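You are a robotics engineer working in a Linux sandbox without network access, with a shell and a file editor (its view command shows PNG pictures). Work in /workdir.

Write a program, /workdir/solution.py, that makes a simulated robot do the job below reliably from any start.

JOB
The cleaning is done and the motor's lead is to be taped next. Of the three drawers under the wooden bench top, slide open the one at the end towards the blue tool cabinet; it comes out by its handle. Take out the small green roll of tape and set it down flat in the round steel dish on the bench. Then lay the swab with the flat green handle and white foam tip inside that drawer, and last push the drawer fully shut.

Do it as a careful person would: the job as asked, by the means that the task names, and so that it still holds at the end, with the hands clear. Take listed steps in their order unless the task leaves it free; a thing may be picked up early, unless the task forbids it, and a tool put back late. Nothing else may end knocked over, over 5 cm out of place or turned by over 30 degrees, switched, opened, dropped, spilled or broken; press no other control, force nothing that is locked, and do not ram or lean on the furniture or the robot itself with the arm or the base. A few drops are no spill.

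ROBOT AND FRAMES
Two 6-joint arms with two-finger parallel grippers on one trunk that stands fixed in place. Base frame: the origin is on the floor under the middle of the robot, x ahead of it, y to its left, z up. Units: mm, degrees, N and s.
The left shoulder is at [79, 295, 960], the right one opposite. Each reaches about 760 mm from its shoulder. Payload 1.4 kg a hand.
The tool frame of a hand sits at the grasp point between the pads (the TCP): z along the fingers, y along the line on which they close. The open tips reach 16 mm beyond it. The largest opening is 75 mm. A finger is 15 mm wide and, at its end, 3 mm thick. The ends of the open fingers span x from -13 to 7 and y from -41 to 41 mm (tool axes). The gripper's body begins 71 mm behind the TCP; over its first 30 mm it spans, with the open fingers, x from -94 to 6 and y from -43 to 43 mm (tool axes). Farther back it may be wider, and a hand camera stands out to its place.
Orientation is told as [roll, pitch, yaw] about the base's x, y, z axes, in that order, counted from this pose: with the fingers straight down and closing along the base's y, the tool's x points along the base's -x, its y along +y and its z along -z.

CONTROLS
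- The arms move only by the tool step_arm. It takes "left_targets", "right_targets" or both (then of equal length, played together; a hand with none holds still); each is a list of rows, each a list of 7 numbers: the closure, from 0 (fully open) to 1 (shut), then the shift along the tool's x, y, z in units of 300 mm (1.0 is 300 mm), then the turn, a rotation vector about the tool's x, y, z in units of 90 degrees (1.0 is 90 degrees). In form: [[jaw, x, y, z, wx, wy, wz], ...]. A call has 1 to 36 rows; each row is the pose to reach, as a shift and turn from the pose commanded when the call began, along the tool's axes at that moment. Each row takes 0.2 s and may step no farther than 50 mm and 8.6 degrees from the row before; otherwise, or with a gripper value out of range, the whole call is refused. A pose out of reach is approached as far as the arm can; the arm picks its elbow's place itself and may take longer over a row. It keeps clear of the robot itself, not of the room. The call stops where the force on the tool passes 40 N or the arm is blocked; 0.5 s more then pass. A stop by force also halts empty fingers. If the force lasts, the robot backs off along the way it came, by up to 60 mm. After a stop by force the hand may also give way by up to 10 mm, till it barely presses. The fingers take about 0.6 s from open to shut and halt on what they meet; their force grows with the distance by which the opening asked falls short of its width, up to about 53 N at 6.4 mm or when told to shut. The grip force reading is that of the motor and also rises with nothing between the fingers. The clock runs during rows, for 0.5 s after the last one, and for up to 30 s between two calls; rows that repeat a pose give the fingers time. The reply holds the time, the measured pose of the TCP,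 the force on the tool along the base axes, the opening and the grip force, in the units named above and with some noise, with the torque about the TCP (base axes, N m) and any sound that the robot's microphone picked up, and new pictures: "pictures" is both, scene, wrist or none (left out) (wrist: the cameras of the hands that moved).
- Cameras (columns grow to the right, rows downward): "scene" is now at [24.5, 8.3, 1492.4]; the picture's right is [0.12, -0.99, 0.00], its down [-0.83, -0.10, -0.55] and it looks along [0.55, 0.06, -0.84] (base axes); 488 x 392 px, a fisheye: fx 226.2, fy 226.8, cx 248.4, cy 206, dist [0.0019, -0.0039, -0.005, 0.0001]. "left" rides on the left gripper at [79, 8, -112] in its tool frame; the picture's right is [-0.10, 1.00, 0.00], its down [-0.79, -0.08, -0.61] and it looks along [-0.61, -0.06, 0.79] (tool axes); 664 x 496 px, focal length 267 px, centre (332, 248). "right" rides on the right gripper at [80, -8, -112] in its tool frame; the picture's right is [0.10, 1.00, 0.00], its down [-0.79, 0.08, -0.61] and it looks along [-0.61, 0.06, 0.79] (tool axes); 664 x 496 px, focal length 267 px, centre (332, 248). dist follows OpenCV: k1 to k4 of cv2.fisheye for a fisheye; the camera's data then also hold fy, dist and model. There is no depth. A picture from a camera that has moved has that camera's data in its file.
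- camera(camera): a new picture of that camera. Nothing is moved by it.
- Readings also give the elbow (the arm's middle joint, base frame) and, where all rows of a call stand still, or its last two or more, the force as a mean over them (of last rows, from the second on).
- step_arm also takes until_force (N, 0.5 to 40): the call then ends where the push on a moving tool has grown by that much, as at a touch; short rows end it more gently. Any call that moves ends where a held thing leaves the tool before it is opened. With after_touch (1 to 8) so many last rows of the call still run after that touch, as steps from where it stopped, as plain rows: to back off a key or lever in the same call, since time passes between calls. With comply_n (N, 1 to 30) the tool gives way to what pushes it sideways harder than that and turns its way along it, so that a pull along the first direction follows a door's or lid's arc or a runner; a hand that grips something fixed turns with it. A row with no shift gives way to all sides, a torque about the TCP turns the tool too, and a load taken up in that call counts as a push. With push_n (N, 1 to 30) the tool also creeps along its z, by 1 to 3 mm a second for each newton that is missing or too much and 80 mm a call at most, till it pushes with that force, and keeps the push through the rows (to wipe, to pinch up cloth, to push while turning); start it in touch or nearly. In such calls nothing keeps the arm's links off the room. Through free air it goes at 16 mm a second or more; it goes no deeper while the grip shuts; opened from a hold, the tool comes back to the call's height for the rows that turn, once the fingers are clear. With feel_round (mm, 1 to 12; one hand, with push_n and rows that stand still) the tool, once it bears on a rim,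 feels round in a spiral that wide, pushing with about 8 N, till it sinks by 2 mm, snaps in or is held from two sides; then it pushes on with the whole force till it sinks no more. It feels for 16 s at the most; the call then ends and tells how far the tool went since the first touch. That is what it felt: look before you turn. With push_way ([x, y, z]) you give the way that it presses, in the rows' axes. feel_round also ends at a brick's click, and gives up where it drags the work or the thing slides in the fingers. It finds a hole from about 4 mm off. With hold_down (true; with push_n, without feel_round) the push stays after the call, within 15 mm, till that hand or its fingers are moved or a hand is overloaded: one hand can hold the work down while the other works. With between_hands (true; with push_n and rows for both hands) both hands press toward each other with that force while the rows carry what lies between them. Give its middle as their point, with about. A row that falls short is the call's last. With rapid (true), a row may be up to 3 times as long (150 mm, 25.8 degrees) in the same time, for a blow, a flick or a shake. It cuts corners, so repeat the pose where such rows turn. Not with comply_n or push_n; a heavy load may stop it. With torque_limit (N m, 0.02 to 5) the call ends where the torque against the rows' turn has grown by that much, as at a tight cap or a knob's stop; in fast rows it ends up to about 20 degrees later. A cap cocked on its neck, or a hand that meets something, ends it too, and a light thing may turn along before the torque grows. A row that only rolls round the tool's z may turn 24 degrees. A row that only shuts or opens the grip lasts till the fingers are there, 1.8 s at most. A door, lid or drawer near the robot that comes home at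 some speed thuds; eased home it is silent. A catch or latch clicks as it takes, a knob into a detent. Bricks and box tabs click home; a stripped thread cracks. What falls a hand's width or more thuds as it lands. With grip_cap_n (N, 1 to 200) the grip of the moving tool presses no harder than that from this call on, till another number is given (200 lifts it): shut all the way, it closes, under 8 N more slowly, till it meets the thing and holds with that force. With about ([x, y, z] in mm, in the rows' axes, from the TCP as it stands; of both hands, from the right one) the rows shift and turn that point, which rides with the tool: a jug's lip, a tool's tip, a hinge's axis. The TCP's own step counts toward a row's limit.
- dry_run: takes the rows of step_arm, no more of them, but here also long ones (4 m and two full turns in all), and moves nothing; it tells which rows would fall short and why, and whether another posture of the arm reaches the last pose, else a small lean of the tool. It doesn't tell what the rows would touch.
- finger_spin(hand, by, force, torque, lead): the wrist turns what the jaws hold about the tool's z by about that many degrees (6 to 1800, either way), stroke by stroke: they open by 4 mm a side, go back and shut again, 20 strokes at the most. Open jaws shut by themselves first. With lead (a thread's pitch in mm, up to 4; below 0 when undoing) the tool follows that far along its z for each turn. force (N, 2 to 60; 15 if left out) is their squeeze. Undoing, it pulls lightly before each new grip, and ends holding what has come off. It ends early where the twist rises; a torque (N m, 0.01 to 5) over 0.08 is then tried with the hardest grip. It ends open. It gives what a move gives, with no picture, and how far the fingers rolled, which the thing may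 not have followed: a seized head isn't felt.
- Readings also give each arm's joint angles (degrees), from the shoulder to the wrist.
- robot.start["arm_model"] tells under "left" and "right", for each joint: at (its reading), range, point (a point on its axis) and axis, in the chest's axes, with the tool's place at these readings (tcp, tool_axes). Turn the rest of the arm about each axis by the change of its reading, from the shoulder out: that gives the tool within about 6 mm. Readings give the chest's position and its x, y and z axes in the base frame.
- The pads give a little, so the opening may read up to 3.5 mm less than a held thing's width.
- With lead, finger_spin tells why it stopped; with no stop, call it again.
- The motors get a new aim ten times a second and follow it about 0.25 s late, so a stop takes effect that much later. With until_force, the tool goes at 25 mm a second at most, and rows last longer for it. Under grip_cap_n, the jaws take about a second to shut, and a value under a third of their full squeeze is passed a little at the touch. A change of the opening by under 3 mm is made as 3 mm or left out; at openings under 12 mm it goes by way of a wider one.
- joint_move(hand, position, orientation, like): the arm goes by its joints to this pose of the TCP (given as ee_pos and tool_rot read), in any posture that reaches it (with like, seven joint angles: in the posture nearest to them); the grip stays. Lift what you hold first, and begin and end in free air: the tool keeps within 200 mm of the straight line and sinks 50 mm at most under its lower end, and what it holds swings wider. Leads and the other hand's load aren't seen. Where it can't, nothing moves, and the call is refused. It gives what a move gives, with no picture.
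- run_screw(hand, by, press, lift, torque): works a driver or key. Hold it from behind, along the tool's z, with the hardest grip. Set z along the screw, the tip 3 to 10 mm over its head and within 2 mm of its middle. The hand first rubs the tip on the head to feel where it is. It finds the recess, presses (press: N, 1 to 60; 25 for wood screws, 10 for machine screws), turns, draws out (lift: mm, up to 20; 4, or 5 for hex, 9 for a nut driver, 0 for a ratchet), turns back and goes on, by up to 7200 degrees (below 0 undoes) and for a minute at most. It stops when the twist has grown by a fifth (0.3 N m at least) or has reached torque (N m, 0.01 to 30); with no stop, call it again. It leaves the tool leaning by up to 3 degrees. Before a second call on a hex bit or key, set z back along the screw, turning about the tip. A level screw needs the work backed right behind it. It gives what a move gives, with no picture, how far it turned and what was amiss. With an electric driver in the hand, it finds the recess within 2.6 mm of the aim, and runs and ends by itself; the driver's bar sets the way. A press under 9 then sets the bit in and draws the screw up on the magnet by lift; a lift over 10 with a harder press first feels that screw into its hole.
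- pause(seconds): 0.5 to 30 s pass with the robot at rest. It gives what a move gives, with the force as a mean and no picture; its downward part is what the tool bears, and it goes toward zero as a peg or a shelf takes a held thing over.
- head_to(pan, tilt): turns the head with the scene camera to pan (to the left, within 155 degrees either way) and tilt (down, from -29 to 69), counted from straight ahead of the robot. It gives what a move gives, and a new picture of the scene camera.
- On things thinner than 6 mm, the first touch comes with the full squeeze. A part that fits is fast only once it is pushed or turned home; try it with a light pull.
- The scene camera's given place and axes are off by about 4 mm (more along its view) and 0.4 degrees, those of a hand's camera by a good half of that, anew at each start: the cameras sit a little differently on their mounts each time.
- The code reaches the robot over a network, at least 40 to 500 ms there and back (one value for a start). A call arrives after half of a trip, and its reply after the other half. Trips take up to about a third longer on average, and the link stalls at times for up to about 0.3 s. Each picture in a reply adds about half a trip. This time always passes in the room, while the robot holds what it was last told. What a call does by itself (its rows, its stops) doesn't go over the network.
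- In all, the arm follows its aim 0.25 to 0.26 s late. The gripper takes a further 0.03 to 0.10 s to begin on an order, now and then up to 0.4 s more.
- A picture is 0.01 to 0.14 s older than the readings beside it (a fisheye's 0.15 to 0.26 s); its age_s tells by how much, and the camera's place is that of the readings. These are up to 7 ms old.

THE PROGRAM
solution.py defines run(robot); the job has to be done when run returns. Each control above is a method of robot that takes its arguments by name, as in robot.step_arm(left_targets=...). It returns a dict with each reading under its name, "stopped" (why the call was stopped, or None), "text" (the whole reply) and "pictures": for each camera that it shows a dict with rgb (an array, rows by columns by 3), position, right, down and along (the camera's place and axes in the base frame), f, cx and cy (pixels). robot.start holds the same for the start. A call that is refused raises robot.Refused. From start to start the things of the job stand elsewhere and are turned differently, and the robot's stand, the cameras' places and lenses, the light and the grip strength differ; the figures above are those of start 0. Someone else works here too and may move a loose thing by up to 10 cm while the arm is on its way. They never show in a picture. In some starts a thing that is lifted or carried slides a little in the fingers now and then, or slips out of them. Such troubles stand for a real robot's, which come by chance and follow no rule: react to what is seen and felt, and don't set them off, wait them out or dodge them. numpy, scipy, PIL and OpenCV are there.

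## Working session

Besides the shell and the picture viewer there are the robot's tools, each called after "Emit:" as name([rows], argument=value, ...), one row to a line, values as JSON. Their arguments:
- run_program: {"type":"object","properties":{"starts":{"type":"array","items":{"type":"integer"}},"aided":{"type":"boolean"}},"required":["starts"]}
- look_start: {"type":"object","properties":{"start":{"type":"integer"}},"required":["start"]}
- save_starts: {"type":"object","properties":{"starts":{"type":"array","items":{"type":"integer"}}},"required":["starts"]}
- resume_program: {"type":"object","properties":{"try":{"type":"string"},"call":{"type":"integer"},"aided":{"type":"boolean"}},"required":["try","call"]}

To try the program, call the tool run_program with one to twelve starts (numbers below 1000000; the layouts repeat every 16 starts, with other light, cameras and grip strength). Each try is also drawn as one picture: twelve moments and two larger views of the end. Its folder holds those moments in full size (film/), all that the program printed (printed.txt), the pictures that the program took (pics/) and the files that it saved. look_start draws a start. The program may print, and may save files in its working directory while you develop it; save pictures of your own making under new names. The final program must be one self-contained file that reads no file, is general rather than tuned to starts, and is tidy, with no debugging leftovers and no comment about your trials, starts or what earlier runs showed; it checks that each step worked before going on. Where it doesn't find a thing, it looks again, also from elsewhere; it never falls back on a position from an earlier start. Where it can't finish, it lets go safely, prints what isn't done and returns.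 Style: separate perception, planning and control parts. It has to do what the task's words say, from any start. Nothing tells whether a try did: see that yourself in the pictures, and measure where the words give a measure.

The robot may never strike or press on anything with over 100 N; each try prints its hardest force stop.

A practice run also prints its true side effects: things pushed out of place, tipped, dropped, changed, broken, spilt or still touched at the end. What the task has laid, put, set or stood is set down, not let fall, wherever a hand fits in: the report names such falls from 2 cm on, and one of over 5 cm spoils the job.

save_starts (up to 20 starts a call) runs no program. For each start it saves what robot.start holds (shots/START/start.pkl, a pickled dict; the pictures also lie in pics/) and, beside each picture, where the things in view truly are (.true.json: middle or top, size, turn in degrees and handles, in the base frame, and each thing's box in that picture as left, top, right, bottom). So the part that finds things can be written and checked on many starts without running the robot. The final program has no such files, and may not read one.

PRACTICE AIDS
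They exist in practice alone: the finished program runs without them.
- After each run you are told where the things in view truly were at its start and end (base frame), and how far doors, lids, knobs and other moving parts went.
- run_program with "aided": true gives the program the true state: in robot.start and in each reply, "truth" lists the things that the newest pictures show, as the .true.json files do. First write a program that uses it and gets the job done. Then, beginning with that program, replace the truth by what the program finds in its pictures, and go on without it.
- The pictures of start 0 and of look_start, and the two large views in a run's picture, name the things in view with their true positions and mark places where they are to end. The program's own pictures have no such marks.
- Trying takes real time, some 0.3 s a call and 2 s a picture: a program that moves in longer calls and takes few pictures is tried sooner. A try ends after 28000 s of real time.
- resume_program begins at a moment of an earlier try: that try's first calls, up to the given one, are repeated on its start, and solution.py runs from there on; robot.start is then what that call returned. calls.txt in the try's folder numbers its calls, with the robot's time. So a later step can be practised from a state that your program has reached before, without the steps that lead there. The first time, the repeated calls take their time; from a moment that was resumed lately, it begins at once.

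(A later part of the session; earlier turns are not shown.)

```bash
cd /workdir && cat src/30_plan.py
```

```text
# ======================================================================================
# Planning: clearances and paths
# ======================================================================================

TUCKED_RADIUS = 440.0


def tucked(azimuth):
    """A posture with the hand high and near its shoulder."""
    return np.array([azimuth, 8.0, 92.0, 76.0, 0.0, 0.0])


def box_distance(points, low, high):
    low, high = np.asarray(low, float), np.asarray(high, float)
    excess = np.abs(points - (low + high) / 2) - (high - low) / 2
    return np.linalg.norm(np.maximum(excess, 0), axis=-1) + np.minimum(excess.max(-1), 0)


def column_distance(sideways, above):
    """Distance to an upright body, from the distances to its side and to its top."""
    return (np.hypot(np.maximum(sideways, 0), np.maximum(above, 0))
            + np.minimum(np.maximum(sideways, above), 0))


def radial_distance(points, centre):
    return np.hypot(points[..., 0] - centre[0], points[..., 1] - centre[1])


@dataclass(frozen=True)
class World:
    """What an arm has to keep clear of."""
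    postures: dict
    bench: Bench = None
    opened: float = 0.0
    clutter: tuple = ()
    dish: np.ndarray = None
    mishaps: tuple = ()     # tool poses at which something went wrong

    def mishap_costs(self, positions, axes):
        costs = np.zeros(positions.shape[:-1])
        for pose in self.mishaps:
            alike = np.einsum("...ij,ij->...", axes, pose.axes) > 1 + 2 * np.cos(np.radians(20.0))
            costs += 12.0 * (alike & (np.linalg.norm(positions - pose.position, axis=-1) < 40.0))
        return costs

    def furniture_distance(self, points, working=False):
        """Distance to the bench and its drawers. What works may touch the handle and the surfaces."""
        sink = 39.0 if working else 0.0
        local = self.bench.to_bench(points)
        left, right = self.bench.span
        front = DRAWER_FRONT - self.opened
        back = BENCH_EDGE + BENCH_DEPTH
        boxes = [([left, BENCH_EDGE, BENCH_UNDERSIDE], [right, back, BENCH_TOP - sink]),
                 ([left + 20, DRAWER_FRONT, 0], [right - 20, back, BENCH_UNDERSIDE]),
                 ([left, BENCH_CLEAR_DEPTH, 0], [right, back, 1300])]
        bars = [(-self.bench.end * DRAWER_PITCH * k, 0.0) for k in (1, 2)]
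        bars += [] if working else [(0.0, -self.opened)]
        boxes += [([u - HANDLE_HALF - 6, v - 6, HANDLE_Z - 6],
                   [u + HANDLE_HALF + 6, v + DRAWER_FRONT, HANDLE_Z + 6]) for u, v in bars]
        if self.opened > 0:
            outer, inner, low = DRAWER_HALF, DRAWER_INNER_HALF, DRAWER_BOTTOM
            boxes += [([-outer, front, low], [outer, front + DRAWER_PANEL, DRAWER_RIM]),
                      ([-outer, front, low], [-inner, DRAWER_FRONT, DRAWER_RIM]),
                      ([inner, front, low], [outer, DRAWER_FRONT, DRAWER_RIM]),
                      ([-outer, front, low], [outer, DRAWER_FRONT, DRAWER_FLOOR - sink])]
        return np.min([box_distance(local, *box) for box in boxes], 0)

    def things_distance(self, points):
        distance = np.full(points.shape[:-1], np.inf)
        for patch in self.clutter:
            distance = np.minimum(distance, patch.distance(points))
        if self.dish is not None:
            rise = np.clip((points[..., 2] - BENCH_TOP) / DISH_HEIGHT, 0, 1)
            wall = DISH_FLOOR_RADIUS + rise * (DISH_RADIUS - DISH_FLOOR_RADIUS)
            distance = np.minimum(distance, column_distance(
                np.abs(radial_distance(points, self.dish) - wall) - 1,
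                points[..., 2] - BENCH_TOP - DISH_HEIGHT))
        return distance

    def robot_distance(self, side, points):
        """Distance to the trunk and to the other arm."""
        other = SIDES[side == "left"]
        distances = [box_distance(points, *PLATE),
                     radial_distance(points, MAST_AT) - MAST_RADIUS,
                     column_distance(radial_distance(points, (0, 0)) - STAND_RADIUS,
                                     points[..., 2] - PLATE[0][2])]
        distances += [column_distance(radial_distance(points, base) - 50.0,
                                      np.abs(points[..., 2] - 930.0) - 70.0)
                      for base in SHOULDER.values()]
        centres, radii = body_balls(other, self.postures[other])
        large = radii > 4.0
        centres, radii = centres[large], np.maximum(radii[large], 20.0)
        squares = ((points**2).sum(-1)[..., None] - 2 * points @ centres.T + (centres**2).sum(-1))
        distances.append((np.sqrt(np.maximum(squares, 0)) - radii - 10.0).min(-1))
        return np.min(distances, 0)

    def unseen_distance(self, side, points):
        """Distance to the rest of the room: away from the bench, an arm stays drawn in."""
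        left, right = self.bench.span
        in_work_place = -box_distance(self.bench.to_bench(points), [left - 200, -650, 0],
                                      [right + 200, BENCH_DEPTH, 2500])
        return np.maximum(in_work_place, TUCKED_RADIUS - radial_distance(points, SHOULDER[side]))

    def clearances(self, side, postures, opening=FULL_OPENING, load=None, working=False):
        """Least distances of the arm, of the fingers and of a held thing to anything else."""
        joints, positions, axes = arm_frames(side, postures)
        links, link_radii = arm_balls(joints)
        hand, hand_radii = place_balls(hand_balls(side), positions, axes)
        body = np.concatenate([links[:, 3:], hand], 1)
        body_radii = np.concatenate([link_radii[3:], hand_radii])
        far, far_radii = body[:, 10:], body_radii[10:]
        to_upper_arm = (np.linalg.norm(far[:, :, None] - links[:, None, :6], axis=-1)
                        - far_radii[:, None] - link_radii[:6]).min((1, 2))

        def least(points, radii, may_touch):
            distance = np.minimum(self.robot_distance(side, points), self.things_distance(points))
            if self.bench is not None:
                distance = np.min([distance, self.furniture_distance(points, may_touch),
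                                   self.unseen_distance(side, points)], 0)
            return (distance - radii).min(1)

        arm = np.minimum(least(body, body_radii, False), to_upper_arm)
        fingers = least(*place_balls(finger_balls(opening), positions, axes), working)
        held = np.full(len(arm), np.inf)
        if load is not None:
            held = least(*place_balls(load, positions, axes), working)
        return arm, fingers, held


@dataclass(frozen=True)
class Router:
    """Finds clear ways for one arm."""
    world: World
    side: str
    opening: float = FULL_OPENING
    load: np.ndarray = None
    margin: float = 32.0

    def clearance(self, postures):
        return np.min(self.world.clearances(self.side, postures, self.opening, self.load), 0)

    @staticmethod
    def between(start, end):
        count = int(np.abs(end - start).max() / 2.0) + 2
        return np.linspace(start, end, count)

    def is_clear(self, path, ends):
        """Whether a path keeps the margin; next to its ends it may be as tight as they are."""
        needed = np.full(len(path), self.margin)
        for posture, room in ends:
            away = np.abs(path - posture).max(1)
            needed = np.minimum(needed, room - 3.0 + 0.5 * away)
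        return bool(np.all(self.clearance(path) >= needed))

    def straight(self, poses):
        """Postures along straight lines through poses, or None where one is out of reach."""
        parts = []
        for start, end in zip(poses, poses[1:]):
            distance, angle = start.gap(end)
            count = int(max(distance / 10.0, angle / 2.0)) + 2
            postures, room = solve_postures(self.side, *start.towards(end, np.linspace(0, 1, count)))
            if room[1:-1].min(initial=9.0) < min(3.0, *room[[0, -1]]) - 0.5 or np.abs(np.diff(postures, axis=0)).max() > 20:
                return None
            parts.append(postures)
        return np.vstack(parts)

    def direct(self, start, goal, ends):
        """A clear path that is straight for the tool or for the joints, perhaps higher up, or None."""
        first, last = pose_at(self.side, start), pose_at(self.side, goal)
        level = max(first.position[2], last.position[2])
        for lift in (None, 0.0, 50.0, 120.0):
            raised = [] if lift is None else [
                pose.shifted(UP * (level + lift - pose.position[2])) for pose in (first, last)]
            path = self.straight([first, *raised, last])
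            if path is not None and self.is_clear(path, ends):
                return path
            corners = bounded([start, *(posture_for(self.side, pose) for pose in raised), goal])
            path = np.vstack([self.between(a, b) for a, b in zip(corners, corners[1:])])
            if self.is_clear(path, ends):
                return path
        return None

    def route(self, start, goal):
        """A clear path of postures: direct, by way of a tucked posture, or on a detour."""
        ends = [(posture, self.clearance(posture)[0]) for posture in (start, goal)]
        for stops in ([], [tucked(goal[0])], [tucked(start[0])]):
            corners = [start, *stops, goal]
            legs = [self.direct(a, b, ends) for a, b in zip(corners, corners[1:])]
            if all(leg is not None for leg in legs):
                return np.vstack(legs)
        return self.detour(start, goal, ends)

    def detour(self, start, goal, ends):
        """Grows a tree from each end until they meet, then cuts the corners."""
        random = np.random.default_rng(0)
        low = np.maximum(np.minimum(start, goal) - 50, POSTURE_MIN + 4)
        high = np.minimum(np.maximum(start, goal) + 50, POSTURE_MAX - 4)
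        low[2] = max(low[2], 25.0)
        trees = [[[start]], [[goal]]]

        def nearest(tree, posture):
            return min(tree, key=lambda branch: np.linalg.norm(branch[-1] - posture))

        def joins(a, b):
            return self.is_clear(self.between(a, b), ends)

        for count in range(900):
            grown, other = trees[count % 2], trees[1 - count % 2]
            aim = random.uniform(low, high)
            branch = nearest(grown, aim)
            step = branch[-1] + unit(aim - branch[-1]) * random.uniform(8.0, 45.0)
            step = np.clip(step, low, high)
            if not joins(branch[-1], step):
                continue
            grown.append(branch + [step])
            opposite = nearest(other, step)
            if joins(step, opposite[-1]):
                corners = branch + [step] + opposite[::-1]
                return self.shortened(corners[::-1] if count % 2 else corners, joins, random)
        return None

    def shortened(self, corners, joins, random):
        path = np.vstack([self.between(a, b) for a, b in zip(corners, corners[1:])])
        for _ in range(60):
            i, j = np.sort(random.integers(0, len(path), 2))
            if j - i > 2 and joins(path[i], path[j]):
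                path = np.vstack([path[:i], self.between(path[i], path[j]), path[j + 1:]])
        return path


# ======================================================================================
# Planning: the drawer
# ======================================================================================

HANDLE_OPENING, HANDLE_DEPTH, HANDLE_BACK_OFF, HANDLE_LOOK = 44.0, 4.0, 40.0, 70.0
TRAVELS = (310.0, 290.0, 270.0, 250.0, 230.0)


def look_distance(opened):
    """How far from the handle a hand looks at it; an open drawer leaves less room."""
    return np.interp(opened, (0.0, 200.0), (HANDLE_LOOK, HANDLE_BACK_OFF))


@dataclass(frozen=True)
class Stroke:
    """A grip on the handle, told for the shut drawer, and how far out it can go with it."""
    side: str
    shut: Pose
    travel: float

    def pose(self, bench, opened):
        return self.shut.shifted(-opened * bench.inward)


def stroke_scores(world, side, positions, axes, travel):
    """The least room and clearance of grips on the handle, as they come, slide and leave."""
    stops = [(opened, 0.0) for opened in np.linspace(0, travel, 5)]
    stops += [(opened, look_distance(opened)) for opened in (0.0, world.opened, travel)]
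    score = np.full(len(axes), np.inf)
    for opened, back in stops:
        moved = positions - opened * world.bench.inward - back * axes[:, :, 2]
        postures, room = solve_postures(side, moved, axes)
        live = (room > 5.0) & (score > 0)
        score[~live] = -1.0
        if live.any():
            arm, fingers, _ = replace(world, opened=opened).clearances(
                side, postures[live], HANDLE_OPENING, working=True)
            score[live] = np.min([score[live], room[live], arm - 14.0, 5.0 * fingers], 0)
    return score


def plan_stroke(world, travels):
    """A grip on the handle that can go with the drawer from shut to as far out as may be."""
    bench = world.bench
    tilt, roll, swing = np.array(list(product(range(35, 80, 5), (-90, 90), range(-50, 51, 10))), float).T
    axes = tool_axes(bench.heading, tilt) @ turn("z", roll) @ turn("y", swing)
    positions = bench.handle(0.0) + HANDLE_DEPTH * axes[:, :, 2]
    along_bar = axes @ CAMERA_AXIS @ bench.axes[:, 0]
    flaws = (0.1 * np.abs(swing) + 0.3 * np.abs(tilt - 60) + 20.0 * along_bar**2
             + world.mishap_costs(positions, axes))
    best = (-np.inf, None)
    for side, travel in product(SIDES, travels):
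        score = stroke_scores(world, side, positions, axes, travel)
        merit = np.where(score > 0, np.minimum(score, 20.0) + 0.25 * travel - flaws, -np.inf)
        index = merit.argmax()
        if merit[index] > best[0]:
            best = merit[index], Stroke(side, Pose(positions[index], axes[index]), travel)
    if best[1] is None:
        raise Setback("no arm can slide the drawer")
    return best[1]


def plan_opening(world):
    """The stroke that pulls the drawer out, short of the robot's own stand."""
    def clears_stand(travel):
        front = np.linspace([-DRAWER_HALF, DRAWER_FRONT - travel, 0], [DRAWER_HALF, DRAWER_FRONT - travel, 0], 9)
        return radial_distance(world.bench.to_base(front), (0, 0)).min() > STAND_RADIUS + 40

    return plan_stroke(world, list(filter(clears_stand, TRAVELS)))


# ======================================================================================
# Planning: taking things and setting them down
# ======================================================================================
# The tool comes straight down on a place, with its fingers closing on a level line. A
# thing keeps its angle to the tool, so it is set down at about the tilt it was taken at.

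TILTS = np.arange(-30.0, 66.0, 5.0)
HEADINGS = np.arange(0.0, 360.0, 15.0)
STRAIGHT_RISE, HOVERS = 35.0, (70.0, 90.0, 110.0, 130.0)
RELEASE_GAP = 7.0      # by which the fingers part to let go
REST_COST = 12.0


@dataclass(frozen=True)
class Station:
    """Where an arm takes a thing or sets it down, and the shift to where it looks from before."""
    side: str
    tool: Pose
    tilt: float
    place: np.ndarray
    hover: np.ndarray
    is_goal: bool


class Stations:
    """The cost of working at each of some places and headings, by arm, place and tilt."""

    def __init__(self, world, thing, places, headings, costs=0.0, margin=None, landmark=None):
        """With a margin, which is wanted round the thing, they are its goal; else it is taken there."""
        self.world, self.thing, self.margin = world, thing, margin
        self.is_goal = margin is not None
        self.marks = landmark if self.is_goal else thing.marks
        self.opening = thing.width + RELEASE_GAP if self.is_goal else thing.opening
        self.places = np.broadcast_to(places, (len(headings), 3))
        self.headings = headings
        self.axes = tool_axes(headings[:, None], TILTS)
        self.positions = self.places[:, None] - self.axes @ thing.gripped_at
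        surface = self.places[:, 2:] - thing.rest
        self.positions[..., 2] += np.maximum(surface + 1.0 - self.lowest(finger_balls(self.opening)), 0)
        shortfall = np.maximum(surface + 2.0 - self.lowest(hand_balls("left")), 0)
        self.positions[..., 2] += shortfall
        self.cost, self.hover = map(np.array, zip(*(self.rate(side) for side in SIDES)))
        self.cost += np.reshape(costs, (-1, 1)) + 0.06 * shortfall**2
        self.cost += world.mishap_costs(self.positions, self.axes)
        self.cost[:, (TILTS < thing.least_tilt) | (shortfall > (30.0 if self.is_goal else 2.0))] = np.inf

    def lowest(self, balls):
        return (self.axes[..., 2, :] @ balls[:, :3].T - balls[:, 3]).min(-1) + self.positions[..., 2]

    def rise(self, indices, height):
        """Shifts from tool poses to above them; on the bench top the hand also draws back."""
        on_top = self.places[indices // len(TILTS), 2:] > BENCH_TOP
        ahead = self.axes.reshape(-1, 3, 3)[indices, :, 2] * [1, 1, 0]
        return height * UP - 0.7 * max(height - STRAIGHT_RISE, 0) * on_top * ahead

    def rate(self, side):
        positions, axes = self.positions.reshape(-1, 3), self.axes.reshape(-1, 3, 3)
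        postures, room = solve_postures(side, positions, axes)
        cost = (0.5 * np.maximum(18 - room, 0) + 0.06 * np.abs(np.tile(TILTS, len(self.places)))
                + 0.015 * np.abs(postures[:, 4:]).sum(1))
        hover = np.zeros(len(cost))
        live = np.flatnonzero(room > 3.0)
        for height in (0.0, STRAIGHT_RISE, *HOVERS):
            if not len(live):
                break
            rise = self.rise(live, height)
            postures, room = solve_postures(side, positions[live] + rise, axes[live])
            working = height <= STRAIGHT_RISE
            arm, fingers, _ = self.world.clearances(side, postures, self.opening, working=working)
            held = self.held_clearance(live, rise, working)
            clear = (room > 1.0) & (arm > 1.0) & (fingers > -3.0) & (held > -3.0)
            if working:
                cost[live] += 0.5 * (np.maximum(24 - arm, 0) + np.maximum((self.margin or 0.0) - held, 0)
                                     + 1.5 * np.maximum(10 - fingers, 0))
            if height == STRAIGHT_RISE and not self.is_goal:
                cost[live] += 25.0 * np.maximum(0.9 - self.share_seen(live, rise), 0)
            ready = clear & (not working) & (np.min([arm, fingers, held], 0) > 22.0)
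            ready[ready] = self.share_seen(live[ready], rise[ready]) >= (0.5 if self.is_goal else 0.8)
            hover[live[ready]] = height
            live = live[clear & ~ready]
        shape = self.positions.shape[:2]
        return np.where(hover > 0, cost + 0.02 * hover, np.inf).reshape(shape), hover.reshape(shape)

    def spread(self, points, indices):
        """Points of the thing at the places of these tool poses."""
        place = indices // len(TILTS)
        return self.places[place, None] + points @ np.swapaxes(turn("z", self.headings[place]), 1, 2)

    def held_clearance(self, indices, rise, working):
        if not self.is_goal:
            return np.full(len(indices), np.inf)
        points = self.spread(self.thing.balls[:, :3], indices) + rise[:, None]
        distance = np.minimum(self.world.furniture_distance(points, working),
                              self.world.things_distance(points))
        return (distance - self.thing.balls[:, 3]).min(1)

    def share_seen(self, indices, rise):
        """How much of the marks the hand's camera sees past the furniture and the hand's load."""
        if self.marks is None or not len(indices):
            return np.ones(len(indices))
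        axes = self.axes.reshape(-1, 3, 3)[indices]
        camera = (self.positions.reshape(-1, 3)[indices] + rise + axes @ CAMERA_AT)[:, None]
        sight = self.spread(self.marks, indices) - camera
        local = sight @ axes
        angle = np.degrees(np.arctan2(-local[..., 0], local[..., 2]))
        seen = (angle > -2.0) & (angle < (21.0 if self.is_goal else 50.0))
        at_rim = np.clip((DRAWER_RIM - camera[..., 2]) / np.minimum(sight[..., 2], -1.0), 0, 1)
        u, v, z = np.moveaxis(self.world.bench.to_bench(camera + at_rim[..., None] * sight), -1, 0)
        past_walls = ((np.abs(u) < DRAWER_INNER_HALF) & (v < BENCH_EDGE)
                      & (v > DRAWER_FRONT + DRAWER_PANEL - self.world.opened))
        return (seen & (past_walls | (z > BENCH_TOP))).mean(1)

    def cheapest(self, surcharge):
        """The least cost with a surcharge by arm, place and tilt, and the station that has it."""
        total = self.cost + surcharge
        side, place, tilt = np.unravel_index(total.argmin(), total.shape)
        hover = self.rise(np.array([place * len(TILTS) + tilt]), self.hover[side, place, tilt])[0]
        tool = Pose(self.positions[place, tilt], self.axes[place, tilt])
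        return total.min(), Station(SIDES[side], tool, TILTS[tilt], self.places[place], hover, self.is_goal)


def taking_stations(world, thing, pose):
    """A long thing may be gripped a little askew: the pads turn it straight."""
    if thing.is_round:
        return Stations(world, thing, pose.position, HEADINGS)
    askew = np.tile([-24.0, -12.0, 0.0, 12.0, 24.0], 2)
    headings = heading_of(pose.axes[:, 0]) + askew + np.repeat([0.0, 180.0], 5)
    return Stations(world, thing, pose.position, headings, 0.02 * askew**2)


def dish_stations(world):
    """In the middle of the dish if it can be, else nearer to the robot."""
    nearer, headings = np.array(list(product((0.0, 5.0, 10.0), HEADINGS))).T
    shoulder = min(SHOULDER.values(), key=lambda base: radial_distance(base, world.dish))
    places = (world.dish + np.outer(nearer, direction(heading_of(shoulder - world.dish)))
              + (DISH_FLOOR + TAPE.rest) * UP)
    rim = circle(DISH_RADIUS, DISH_HEIGHT - DISH_FLOOR - TAPE.rest, 16)
    return Stations(world, TAPE, places, headings, 0.3 * nearer, margin=5.0, landmark=rim)


def drawer_floor(world, thing, step):
    """A grid of places for a thing on the part of the drawer's floor that is pulled out."""
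    front = DRAWER_FRONT + DRAWER_PANEL - world.opened
    grid = product(np.arange(-160.0, 161.0, step), np.arange(front + 48, -30.0, step))
    return world.bench.to_base(np.reshape([(u, v, DRAWER_FLOOR + thing.rest) for u, v in grid], (-1, 3)))


def free_space(world, thing, places, headings):
    points = places[:, None] + thing.balls[:, :3] @ np.swapaxes(turn("z", headings), 1, 2)
    distance = np.minimum(world.furniture_distance(points, True), world.things_distance(points))
    return (distance - thing.balls[:, 3]).min(1)


def drawer_stations(world, thing):
    """On the freest parts of the drawer's floor."""
    grid = drawer_floor(world, thing, 15.0)
    places = np.repeat(grid, len(HEADINGS) // 2, 0)
    headings = np.tile(HEADINGS[HEADINGS < 180], len(grid)) + world.bench.heading
    free = np.minimum(free_space(world, thing, places, headings), 36.0)
    free = np.where(free > 3.0, free + np.random.default_rng(0).uniform(0, 10, len(free)), -np.inf)
    best = np.union1d(*(np.argsort(0.5 * np.maximum(radial_distance(places, base) - 540.0, 0) - free)[:50]
                        for base in SHOULDER.values()))
    return Stations(world, thing, np.tile(places[best], (2, 1)),
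                    np.concatenate([headings[best], headings[best] + 180]), margin=36.0)


def resting_places(world, thing):
    """Free places on the bench top near each arm and near both; for the tape also in the drawer."""
    left, right = world.bench.span
    grid = product(np.arange(left + 75, right - 74, 45.0), np.arange(BENCH_EDGE + 55, 340.0, 45.0))
    surfaces = [(world.bench.to_base([(u, v, BENCH_TOP + thing.rest) for u, v in grid]), 7, 25.0)]
    surfaces += [(drawer_floor(world, thing, 12.0), 2, 9.0)] if thing.is_round else []
    chosen = []
    for places, count, margin in surfaces:
        free = np.min([free_space(world, thing, places, np.full(len(places), heading))
                       for heading in (0.0, 45.0, 90.0, 135.0)], 0)
        places = places[free > margin]
        reaches = [radial_distance(places, base) for base in SHOULDER.values()]
        for miss in (*(np.abs(reach - 450.0) for reach in reaches), np.maximum(*reaches)):
            chosen += list(places[np.argsort(miss)[:count]])
    return np.unique(np.reshape(chosen, (-1, 3)), axis=0)


class Itinerary:
    """How a thing gets to its goal: with one grip if that does well, else by way of rests,
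    where another grip or the other arm takes over."""

    def __init__(self, world, thing):
        self.world, self.thing = world, thing
        goal = dish_stations(world) if thing is TAPE else drawer_stations(world, thing)
        self.ends = [(goal, np.zeros((len(goal.places), 1)))]

    def slant_costs(self, taken_at):
        """By the tool's tilt at taking and at setting down."""
        slant = np.abs(np.subtract.outer(taken_at, TILTS)) / self.thing.most_slant
        return np.where(slant <= 1.0, 14.0 * slant**2, np.inf)

    def costs_in_hand(self):
        """The cost still to come, by the arm that holds the thing and the tilt it was taken at."""
        setting = np.min([(stations.cost + onward).min(1) for stations, onward in self.ends], 0)
        return (self.slant_costs(TILTS) + setting[:, None, :]).min(2)

    def add_rests(self):
        places, count = resting_places(self.world, self.thing), len(HEADINGS)
        if len(self.ends) > 1 or not len(places):
            return
        rests = Stations(self.world, self.thing, np.repeat(places, count, 0), np.tile(HEADINGS, len(places)))
        alike = count if self.thing.is_round else 2
        for _ in range(2):
            taking = (rests.cost + self.costs_in_hand()[:, None]).min((0, 2)).reshape(len(places), alike, -1)
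            onward = np.broadcast_to(taking.min(1, keepdims=True), taking.shape)
            self.ends[1:] = [(rests, REST_COST + onward.reshape(-1, 1))]

    def settle(self, choose):
        cost, station = choose()
        if cost > REST_COST + 22.0:
            self.add_rests()
            cost, station = choose()
        if not np.isfinite(cost):
            raise Setback(f"no arm can bring the {self.thing.name} to its place")
        return station

    def taking(self, pose):
        """The station at which to take the thing where it lies."""
        takes = taking_stations(self.world, self.thing, pose)
        return self.settle(lambda: takes.cheapest(self.costs_in_hand()[:, None]))

    def setting(self, side, taken_at):
        """The station at which to set the thing down."""
        surcharge = np.where(np.array(SIDES) == side, 0, np.inf)[:, None, None] + self.slant_costs(taken_at)
        return self.settle(lambda: min((stations.cheapest(surcharge + onward) for stations, onward in self.ends),
                                       key=lambda choice: choice[0]))


def within_reach(side, tool, slack=0.0):
    """The pose drawn back by at most the slack, and then tilted further, until the arm reaches it."""
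    back = direction(heading_of(SHOULDER[side] - tool.position))
    for more in np.arange(0.0, 20.0):
        drawn = min(2.0 * more, slack)
        pose = Pose(tool.position + drawn * back,
                    rotation_matrix((more - drawn / 2.0) * np.cross(UP, back)) @ tool.axes)
        if room_at(side, pose) > 3.0:
            return pose
    return tool


def taking_pose(station, planned, sighting):
    """The station's tool pose, carried over from the thing's planned pose to where it is sighted."""
    spin = sighting.pose.axes @ planned.axes.T
    return within_reach(station.side, Pose(
        sighting.pose.position + spin @ (station.tool.position - planned.position),
        sighting.skew @ spin @ station.tool.axes))


def setting_pose(station, thing, hold, shift, skew, slack):
    """The tool pose at which a held thing just meets the surface at the station's place, as shifted."""
    axes = station.tool.axes
    lowest = (Pose(np.zeros(3), axes).place(hold.place(thing.balls[:, :3]))[:, 2] - thing.balls[:, 3]).min()
    position = station.place - axes @ hold.position
    position[2] = max(station.place[2] - thing.rest - lowest, station.tool.position[2])
    return within_reach(station.side, Pose(position + shift, skew @ axes), slack)


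def above_dish(station, aim):
    """The pose over the aim in which the tape clears the rim and the camera still looks down on it."""
    camera = station.tool.place(CAMERA_AT)[2] - BENCH_TOP
    rise = max(DISH_HEIGHT + 12.0, DISH_HEIGHT + 30.0 - camera)
    return within_reach(station.side, aim.shifted(rise * UP), 6.0)


def plan_lookout(world, place):
    """An arm and a posture in which its camera looks at a place from well above it."""
    choices = np.array(list(product(HEADINGS, (20.0, 35.0, 50.0), (0.0, 70.0, 140.0), (900.0, 980.0))))
    heading, tilt, back, height = choices.T
    axes = tool_axes(heading, tilt)
    positions = place * [1, 1, 0] - back[:, None] * direction(heading) + np.outer(height, UP)
    sight_lines = np.einsum("ni,nij->nj", place - positions, axes) - CAMERA_AT
    off_centre = np.abs(np.degrees(np.arctan2(-sight_lines[:, 0], sight_lines[:, 2])) - 15.0)
    best = (np.inf, None)
    for side in SIDES:
        postures, room = solve_postures(side, positions, axes)
        clear = (room > 15.0) & (np.min(world.clearances(side, postures), 0) > 35.0)
        cost = np.where(clear, off_centre + 0.05 * back + 0.05 * np.abs(postures[:, 5]), np.inf)
        if cost.min() < best[0]:
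            best = cost.min(), (side, postures[cost.argmin()])
    return best[1]
```

```bash
cd /workdir && cat src/50_control.py
```

```text
# ======================================================================================
# Control
# ======================================================================================
# The joints are soft and stick: each comes to rest short of its command, by an amount
# that depends on which way it was turning. Commands therefore lead the aim.

LEAD_FORWARD = np.array([0.3, 0.55, 0.45, 0.4, 0.25, 0.3])
LEAD_BACKWARD = np.array([0.3, 0.9, 1.0, 0.4, 0.25, 0.3])
LEAD_AGAINST_SAG = np.array([0.0, -0.9, -1.0, 0.0, 0.0, 0.0])
GRIP_FORCE = 30.0


class Arm:
    """One arm: turns poses into rows and keeps track of what it was told and where it is."""

    def __init__(self, robot, side):
        self.robot, self.side = robot, side
        self.reply = robot.start
        self.command = self.pose
        self.command_is_known = False
        self.opening_asked = FULL_OPENING
        self.way_out = []       # poses through which it leaves the tight place it is in

    def reading(self, name):
        return self.reply[f"{self.side}_{name}"]

    @property
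    def pose(self):
        angles = Rotation.from_euler("xyz", self.reading("tool_rot"), degrees=True)
        return Pose(np.array(self.reading("ee_pos")), angles.as_matrix() @ FINGERS_DOWN)

    @property
    def posture(self):
        return posture_for(self.side, self.pose)

    @property
    def opening(self):
        return self.reading("opening")

    @property
    def is_loaded(self):
        return self.opening_asked == 0 and self.opening > 4.0

    def grips(self, width):
        return self.is_loaded and width - 6.0 < self.opening < width + 4.0

    def rows(self, poses):
        closure = float(np.clip(1 - self.opening_asked / FULL_OPENING, 0, 1))
        back = self.command.axes.T
        return [[closure, *map(float, back @ (pose.position - self.command.position) / 300.0),
                 *map(float, rotation_vector(back @ pose.axes) / 90.0)] for pose in poses]

    def send(self, poses, **options):
        """One call through these poses; tells whether it was stopped on the way."""
        self.reply = self.robot.step_arm(**{f"{self.side}_targets": self.rows(poses)},
                                         pictures="none", **options)
        if "out of reach" in self.reply["text"]:
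            self.command, self.command_is_known = self.pose, False
            raise Setback(f"the {self.side} arm does not reach")
        self.command = self.pose if self.reply["stopped"] else poses[-1]
        return bool(self.reply["stopped"])

    def follow(self, poses):
        """Goes through poses, a row each, in as few calls as may be."""
        while poses:
            count = min(36, len(poses))
            while count > 1 and max(self.command.gap(pose)[1] for pose in poses[:count]) > 150:
                count -= 1
            if self.send(poses[:count]):
                nearly_there = self.pose.gap(poses[count - 1])[0] < 20.0
                if not (nearly_there and "blocked" in self.reply["stopped"]):
                    raise Setback(f"the {self.side} arm was stopped on its way")
            poses = poses[count:]

    def line_to(self, goal, step):
        distance, angle = self.command.gap(goal)
        count = int(max(distance / step, angle / 6.0)) + 1
        return [Pose(*pair) for pair in zip(*self.command.towards(goal, np.arange(1, count + 1) / count))]

    def slide(self, goal, step=20.0):
        self.follow(self.line_to(goal, step))

    def press(self, goal, force):
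        """Goes slowly towards a goal nearby; tells whether it met with that much more force."""
        goal = pose_at(self.side, bounded(posture_for(self.side, goal)))
        step = max(3.0, self.command.gap(goal)[0] / 35.0)
        return self.send(self.line_to(goal, step), until_force=force)

    def travel(self, path, step=36.0):
        """Follows a path of postures, rather above than below it, starting and ending gently."""
        path = np.vstack([posture_for(self.side, self.command), bounded(path[1:] + LEAD_AGAINST_SAG)])
        _, positions, axes = arm_frames(self.side, path)
        shifts = np.linalg.norm(np.diff(positions, axis=0), axis=1) / step
        turns = np.linalg.norm(rotation_vector(np.swapaxes(axes[:-1], 1, 2) @ axes[1:]), axis=1)
        swings = np.abs(np.diff(path, axis=0)).max(1)
        progress = np.append(0, np.cumsum(np.max([shifts, turns / 7.5, swings / 9.0], 0) + 1e-9))
        paces = np.ones(int(progress[-1]) + 3)
        paces[[0, -1]] = 0.4
        marks = np.cumsum(paces) / paces.sum() * progress[-1]
        rows = np.stack([np.interp(marks, progress, joint) for joint in path.T], 1)
        _, positions, axes = arm_frames(self.side, rows)
        self.follow([Pose(*pair) for pair in zip(positions, axes)])

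    def settle_command(self):
        """In free air, tells the arm a pose outright, so that its command is known again."""
        if not self.command_is_known:
            pose, self.command_is_known = self.pose, True
            with suppress(self.robot.Refused):
                self.reply = self.robot.joint_move(
                    hand=self.side, position=self.reading("ee_pos"),
                    orientation=self.reading("tool_rot"), like=self.reading("joint angles"))
                self.command = pose

    def lead(self, goal):
        """The command that brings each joint to where it is at the goal."""
        aim, now = posture_for(self.side, goal), self.posture
        commanded = posture_for(self.side, self.command)
        sense = np.sign(aim - now)
        least = np.where(sense > 0, LEAD_FORWARD, LEAD_BACKWARD)
        push = sense * np.clip(sense * (commanded - now), least, 2.5 * least)
        return pose_at(self.side, bounded(np.where(np.abs(aim - now) > 0.08, aim + push, commanded)))

    def reach(self, goal, within=1.5, height_within=4.0, step=15.0):
        """Goes straight to a pose nearby and corrects until the arm reads it."""
        for _ in range(4):
            miss = goal.position - self.pose.position
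            if np.hypot(*miss[:2]) < within and abs(miss[2]) < height_within and self.pose.gap(goal)[1] < 2.5:
                return
            self.slide(self.lead(goal), step)

    def creep(self, goal, way, beyond, step=7.0):
        """Goes along a way to a goal, and a little beyond, until the hand is held up.

        Returns how far before the goal that was, or None if it met nothing."""
        def short():
            return (goal.position - self.pose.position) @ way

        stalls = 0
        while stalls < 2:
            before = short()
            if before < -beyond:
                return None
            advance = max(step, before - 12.0) + 0.6 * step * stalls
            if self.send(self.line_to(self.lead(goal.shifted((advance - before) * way)), 10.0)):
                break
            stalls = stalls + 1 if before - short() < 0.25 * step else 0
        return short()

    def ease_off(self):
        """Takes the press off what the hand bears on."""
        self.slide(self.pose)

    def set_opening(self, opening):
        self.opening_asked = opening
        self.send([self.command] * 3, grip_cap_n=GRIP_FORCE)

    def back_out(self):
        while self.way_out:
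            self.slide(self.lead(self.way_out.pop()), 15.0)
```

```bash
cd /workdir && cat src/60_job.py
```

```text
# ======================================================================================
# The job
# ======================================================================================

SHUT_GAP = 2.5


def parked(side, azimuth=130.0):
    return tucked(azimuth if side == "left" else -azimuth)


@dataclass(frozen=True)
class Grip:
    """A thing in a hand: its pose in the tool frame, and where and how it was taken."""
    thing: Thing
    hold: Pose
    station: Station
    shift: np.ndarray
    skew: np.ndarray

    @property
    def balls(self):
        return np.c_[self.hold.place(self.thing.balls[:, :3]), self.thing.balls[:, 3]]


class Job:
    def __init__(self, robot):
        self.robot = robot
        self.arms = {side: Arm(robot, side) for side in SIDES}
        self.cast = np.zeros(3)
        self.bench = None
        self.opened = 0.0
        self.clutter = ()
        self.decoys = []            # places of what looked like the tape while the drawer was shut
        self.dish = None
        self.mishaps = ()
        self.grip = None
        self.lies_badly = False     # a close look showed the tape in the dish, but not flat
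        self.shut_sight = None      # the stroke of the hand that saw the drawer shut, and what it saw

    # ---------------------------------------------------------------- moving about

    @property
    def world(self):
        return World({side: arm.posture for side, arm in self.arms.items()}, self.bench, self.opened,
                     self.clutter, self.dish, self.mishaps)

    def go(self, arm, posture):
        load = self.grip.balls if self.grip and arm.is_loaded else None
        opening = max(arm.opening, arm.opening_asked)
        for margin in (32.0, 16.0):
            path = Router(self.world, arm.side, opening, load, margin).route(arm.posture, posture)
            if path is not None:
                return arm.travel(path)
        raise Setback(f"the {arm.side} arm has no clear way")

    def park(self, azimuth=130.0):
        for arm in self.arms.values():
            arm.back_out()
        for side, arm in self.arms.items():
            if np.abs(arm.posture - parked(side, azimuth)).max() > 6.0:
                self.go(arm, parked(side, azimuth))
            arm.settle_command()

    def insist(self, step, tries):
        """Repeats a step until it tells that its aim is met."""
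        reason = "the step does not come to an end"
        for _ in range(tries):
            try:
                if step():
                    return
            except (Setback, self.robot.Refused) as setback:
                reason = str(setback)
        raise Setback(reason)

    def withdraw(self):
        """Sets down what a hand still holds and draws the arms in, as far as that can be done."""
        with suppress(Setback, self.robot.Refused):
            if self.holder():
                self.put_back(self.holder())
        with suppress(Setback, self.robot.Refused):
            if self.holder():
                self.lower_and_release(self.holder(), self.holder().pose.shifted(-150.0 * UP), 150.0)
        with suppress(Setback, self.robot.Refused):
            self.park()

    # ---------------------------------------------------------------- looking

    def head_picture(self, pan, tilt):
        return self.robot.head_to(pan=float(pan), tilt=float(tilt))["pictures"]["scene"]

    def head_view(self, picture):
        return scene_view(picture, self.cast, self.world.postures)

    def hand_picture(self, arm):
        return self.robot.camera(camera=arm.side)["pictures"][arm.side]

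    def hand_view(self, arm):
        return hand_view(self.hand_picture(arm), arm.pose, arm.opening)

    def survey(self):
        """Finds the bench, and at which of its ends the blue cabinet stands."""
        views = []
        for azimuth, pans in ((130.0, (0, 75, -75)), (60.0, (150, -150)), (95.0, (-40, 40, 115, -115))):
            self.park(azimuth)
            pictures = [self.head_picture(pan, 45) for pan in pans]
            self.cast = self.cast if views else colour_cast(pictures)
            views += [self.head_view(picture) for picture in pictures]
            bench = find_bench(views)
            cabinet = bench and find_cabinet(views, bench)
            if cabinet is not None:
                self.bench = sharpen_bench(views, bench_towards(bench, cabinet))
                self.clutter = (bench_clutter(views, self.bench),)
                self.decoys = [pose.position for pose in find_likenesses(TAPE, views, self.bench, strictness=0.6)]
                dbg("DECOYS", self.decoys)
                return True
        raise Setback("the bench or the blue cabinet is not to be seen")

    def vantage_views(self):
        """Views of the work place: from the head, with the arms here and there, then from the hands."""
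        pan = heading_of(self.bench.to_base([-50.0 * self.bench.end, 60.0, 0.0]))
        for azimuth, aside in ((130.0, 0.0), (130.0, 35.0), (130.0, -35.0), (90.0, 0.0)):
            self.park(azimuth)
            yield self.head_view(self.head_picture(pan + aside, 55))
        for place in ([0.0, 130.0 - self.opened, DRAWER_FLOOR], [0.0, 200.0, BENCH_TOP],
                      [-250.0 * self.bench.end, 200.0, BENCH_TOP]):
            self.park()
            lookout = plan_lookout(self.world, self.bench.to_base(place))
            if lookout:
                arm = self.arms[lookout[0]]
                self.go(arm, lookout[1])
                yield self.hand_view(arm)

    def locate(self, thing):
        """Finds a thing and the dish anew, with all that lies around them."""
        views, pose, dish = [], None, None
        decoys = self.decoys if thing is TAPE else []
        for view in self.vantage_views():
            views.append(view)
            pose = pose or find_thing(thing, view, self.bench, self.opened, decoys)
            dish = dish or find_dish([view], self.bench)
            if pose and (dish or thing is not TAPE):
                break
        else:
            raise Setback(f"the {'dish' if pose else thing.name} is not to be seen")
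        self.dish = dish.position if dish else self.dish
        patches = (bench_clutter(views, self.bench).without([self.dish], DISH_RADIUS + 36.0),
                   *drawer_clutter(views, self.bench, self.opened))
        self.clutter = tuple(patch.without(pose.place(thing.balls[:, :3]), 26.0) for patch in patches)
        return pose

    def is_in_place(self, thing, pose):
        if thing is TAPE:
            return radial_distance(pose.position, self.dish) < TAPE_RADIUS and not self.lies_badly
        return pose.position[2] < DRAWER_RIM

    # ---------------------------------------------------------------- the drawer

    def sight_handle(self, stroke):
        """Brings a hand before the handle; tells by how much that lies off for this hand."""
        arm = self.arms[stroke.side]
        look = stroke.pose(self.bench, self.opened).backed(look_distance(self.opened))
        self.park()
        arm.opening_asked = FULL_OPENING
        self.go(arm, posture_for(arm.side, look))
        arm.reach(look, within=4.0, height_within=8.0)
        handle = Pose(self.bench.handle(self.opened), self.bench.axes)
        seen = sight(self.hand_view(arm), arm.pose, front_outline, Sighting(handle), spin=1.0)
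        if seen is None:
            raise Setback("the drawer's handle is not where it should be")
        dbg("HANDLE", (seen.pose.position - handle.position) @ self.bench.axes, rotation_vector(seen.skew))
        return seen.pose.position - handle.position

    def grip_handle(self, stroke):
        arm, shift = self.arms[stroke.side], self.sight_handle(stroke)
        if not self.opened:
            self.shut_sight = stroke, shift
        aim = stroke.pose(self.bench, self.opened).shifted(shift)
        arm.opening_asked = HANDLE_OPENING
        arm.reach(aim.backed(HANDLE_BACK_OFF), within=2.5)
        arm.way_out = [aim.backed(HANDLE_BACK_OFF)]
        arm.reach(aim.backed(20.0), within=4.0)
        for force in (16.0, 20.0, 24.0):
            if (aim.position - arm.pose.position) @ aim.axes[:, 2] > 1.0:
                arm.press(arm.lead(aim.backed(-3.0)), force)
        arm.set_opening(0.0)
        return arm

    def slide_drawer(self, stroke, goal):
        """Takes the drawer by its handle to so far out, or home, and lets go of it."""
        self.mishaps += (stroke.shut,)
        arm, inward = self.grip_handle(stroke), self.bench.inward
        home = arm.pose.shifted(self.opened * inward)
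        try:
            self.drag(arm, home.shifted(-(goal or min(self.opened, 55.0)) * inward))
            if not goal:
                self.ease_home(arm)
        finally:
            self.opened = max((home.position - arm.pose.position) @ inward, 0.0)
            if goal:
                arm.ease_off()
            arm.set_opening(HANDLE_OPENING)
            arm.way_out = [arm.pose.backed(HANDLE_BACK_OFF).shifted(4.0 * UP)]

    def drag(self, arm, goal):
        for _ in range(5):
            if not arm.grips(2 * HANDLE_RADIUS):
                raise Setback("the fingers do not hold the drawer's handle")
            left = (goal.position - arm.pose.position) @ self.bench.inward
            if abs(left) < 12.0:
                return
            arm.slide(arm.lead(goal.shifted((np.clip(left, -110, 110) - left) * self.bench.inward)), 15.0)
        if abs(left) > 50.0:
            raise Setback("the drawer sticks")

    def ease_home(self, arm):
        """Presses on slowly until the drawer gives way no further."""
        inward = self.bench.inward
        for force, way in ((14.0, 95.0), (18.0, 40.0), (22.0, 40.0), (22.0, 40.0)):
            before = arm.pose
            arm.press(arm.command.shifted(way * inward), force)
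            if force > 14.0 and (arm.pose.position - before.position) @ inward < 2.0:
                return

    def open_drawer(self):
        stroke = plan_opening(self.world)
        self.slide_drawer(stroke, stroke.travel)
        self.mishaps = self.mishaps[:-1]
        return True

    def shut_drawer(self):
        """Pushes the drawer in; tells whether it is shut, as seen from where it was first seen shut."""
        self.park()
        self.slide_drawer(plan_stroke(self.world, [self.opened]), 0.0)
        if self.opened > 45.0:
            raise Setback("the drawer sticks")
        self.opened = 0.0
        stroke, shift = self.shut_sight
        self.opened = max((shift - self.sight_handle(stroke)) @ self.bench.inward, 0.0)
        dbg("SHUT", self.opened)
        return self.opened < SHUT_GAP

    # ---------------------------------------------------------------- the loose things

    def holder(self):
        """The arm that holds a thing, or None."""
        arm = self.grip and self.arms[self.grip.station.side]
        return arm if arm and arm.is_loaded else None

    def check_hold(self):
        if not self.holder():
            raise Setback(f"the {self.grip.thing.name} slipped out of the fingers")

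    def bring(self, thing):
        """Moves a thing one leg towards its place; tells whether it is seen to lie there."""
        if not self.holder():
            self.grip = None
            pose = self.locate(thing)
            dbg("LOCATED", thing.name, pose.position, heading_of(pose.axes[:, 0]), self.dish)
            if self.is_in_place(thing, pose):
                return True
            self.park()
            self.take(thing, pose, Itinerary(self.world, thing).taking(pose))
        arm = self.holder()
        arm.back_out()
        try:
            station = Itinerary(self.world, thing).setting(arm.side, self.grip.station.tilt)
        except Setback:
            self.mishaps += (self.grip.station.tool,)
            self.put_back(arm)
            raise
        dbg("PUT", station)
        if station.is_goal and thing is TAPE:
            return self.set_in_dish(arm, station)
        self.set_down(arm, station)
        return False

    def sight_thing(self, arm, thing, expected, doubt):
        view = self.hand_view(arm)
        for lean in (0.0, 14.0):
            seen = sight(view, arm.pose, thing.outline, expected, doubt, thing.spin, lean)
            if seen:
                dbg("SEEN", thing.name, seen.pose.position, heading_of(seen.pose.axes[:, 0]), rotation_vector(seen.skew))
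                return seen
        raise Setback(f"the {thing.name} is not where it was")

    def take(self, thing, pose, station):
        """Sights a thing from above, comes down on it and grips it."""
        dbg("TAKE", station)
        arm = self.arms[station.side]
        arm.opening_asked = thing.opening
        self.go(arm, posture_for(arm.side, station.tool.shifted(station.hover)))
        self.mishaps += (station.tool,)
        seen = self.sight_thing(arm, thing, Sighting(pose), 1.0)
        aim = taking_pose(station, pose, seen)
        if radial_distance(aim.position, station.tool.position) > 10.0:
            arm.reach(aim.shifted(station.hover), within=6.0, height_within=15.0)
        arm.way_out = [aim.shifted(station.hover)]
        above = (2 * thing.rest + 15.0) * UP
        for _ in range(4):
            arm.reach(aim.shifted(above), within=2.0, height_within=6.0)
            seen = self.sight_thing(arm, thing, seen, 0.6)
            aim = taking_pose(station, pose, seen)
            if radial_distance(aim.position, arm.pose.position) < 5.0:
                break
        arm.way_out = [aim.shifted(station.hover), aim.shifted(above)]
        short = arm.creep(aim, -UP, beyond=10.0)
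        offset = seen.as_seen_from(arm.pose).relative_to(arm.pose).position
        dbg("OFFSET", short, offset)
        if abs(offset[1]) > (thing.opening - thing.width) / 2 + 3.0 or (short or 0.0) > thing.rest + 3.0:
            raise Setback(f"the fingers came down beside the {thing.name}")
        arm.set_opening(0.0)
        if not arm.grips(thing.width):
            arm.set_opening(thing.opening)
            raise Setback(f"the fingers missed the {thing.name}")
        lying = turn("z", heading_of(station.tool.axes[:, 1]) - 90.0)
        hold = Pose(offset * [1, 0, 1], station.tool.axes.T @ lying)
        self.grip = Grip(thing, hold, station, seen.pose.position - pose.position, seen.skew)
        self.mishaps, self.lies_badly = self.mishaps[:-1], False

    def carry(self, arm, pose):
        self.check_hold()
        self.go(arm, posture_for(arm.side, within_reach(arm.side, pose, 25.0)))
        self.check_hold()
        arm.way_out = [arm.pose]

    def put_back(self, arm):
        arm.back_out()
        self.set_down(arm, self.grip.station)

    def set_down(self, arm, station):
        """Sets the held thing down; near where it was taken, the hand is read as much amiss as there."""
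        grip = self.grip
        near = np.linalg.norm(station.place - grip.station.place) < 200.0
        shift, skew = (grip.shift, grip.skew) if near else (np.zeros(3), np.eye(3))
        aim = setting_pose(station, grip.thing, grip.hold, shift, skew, 15.0)
        self.carry(arm, aim.shifted(station.hover))
        self.mishaps += (station.tool,)
        arm.reach(within_reach(arm.side, aim.shifted(STRAIGHT_RISE * UP), 10.0), within=4.0, height_within=8.0)
        arm.way_out.append(arm.pose)
        self.lower_and_release(arm, aim, 30.0)
        self.mishaps = self.mishaps[:-1]

    def lower_and_release(self, arm, aim, doubt):
        """Lowers the held thing until it is borne, which has to be about at the aim, and lets go."""
        self.check_hold()
        short = arm.creep(aim, -UP, beyond=doubt + 10.0)
        dbg("LOWERED", short)
        if short is None or short > doubt:
            raise Setback(f"the {self.grip.thing.name} did not come to rest at its place")
        arm.ease_off()
        arm.set_opening(self.grip.thing.width + RELEASE_GAP + 4.0)
        self.grip = None
        arm.back_out()

    def sight_dish(self, arm, expected):
        """The dish, or None; the same picture tells how the tape now sits in the hand."""
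        picture, tool = self.hand_picture(arm), arm.pose
        hold = sight_held(hand_view(picture, tool, arm.opening), tool, tape_outline, self.grip.hold)
        self.grip = replace(self.grip, hold=hold or self.grip.hold)
        load = self.grip.hold.place(TAPE_SOLID)
        seen = search_dish(hand_view(picture, tool, arm.opening, load), tool, expected)
        dbg("DISH", hold and (hold.position, rotation_vector(tool.axes @ hold.axes)), seen and (seen.pose.position, rotation_vector(seen.skew)))
        return seen

    def follow_dish(self, arm, seen):
        """Takes up where the dish has been moved to."""
        dish = seen and seen.pose
        for parks in (False, True):
            if parks and not dish:
                self.park()
            dish = dish or find_dish([self.head_view(self.head_picture(heading_of(self.dish), 50))], self.bench)
        if dish is None:
            raise Setback("the dish is not where it was")
        self.dish = np.append(dish.position[:2], BENCH_TOP)

    def set_in_dish(self, arm, station):
        """Sets the tape down in the dish, unless that has moved; tells whether it is seen to lie there."""
        seen = Sighting(Pose(self.dish, np.eye(3)))
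        slack = 12.0 - radial_distance(station.place, self.dish)

        def aim():
            return setting_pose(station, TAPE, self.grip.hold, seen.pose.position - self.dish, seen.skew, slack)

        self.carry(arm, aim().shifted(station.hover))
        self.mishaps += (station.tool,)
        for look in range(5):
            seen = self.sight_dish(arm, seen)
            if seen is None or radial_distance(seen.pose.position, self.dish) > 40.0:
                arm.back_out()
                self.follow_dish(arm, seen)
                return False
            above = above_dish(station, aim())
            if look and radial_distance(above.position, arm.pose.position) < 6.0:
                break
            arm.reach(above, within=2.5, height_within=6.0)
        arm.way_out = [within_reach(arm.side, aim().shifted(station.hover), 25.0), arm.pose]
        self.lower_and_release(arm, aim(), 14.0)
        verdict = tape_in_dish(self.hand_view(arm), arm.pose, seen)
        self.lies_badly = verdict is False
        return bool(verdict)


def run(robot):
    job = Job(robot)
    steps = [("find the drawer", job.survey, 2),
             ("open the drawer", job.open_drawer, 4),
             ("set the tape in the dish", lambda: job.bring(TAPE), 12),
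             ("lay the swab in the drawer", lambda: job.bring(SWAB), 12),
             ("shut the drawer", job.shut_drawer, 4)]
    try:
        while steps:
            job.insist(*steps[0][1:])
            steps.pop(0)
        outcome = "Done: the tape is in the dish, and the swab is in the shut drawer."
    except Setback as setback:
        outcome = f"Gave up because {setback}. Not done: {'; '.join(step[0] for step in steps)}."
    job.withdraw()
    print(outcome)
```

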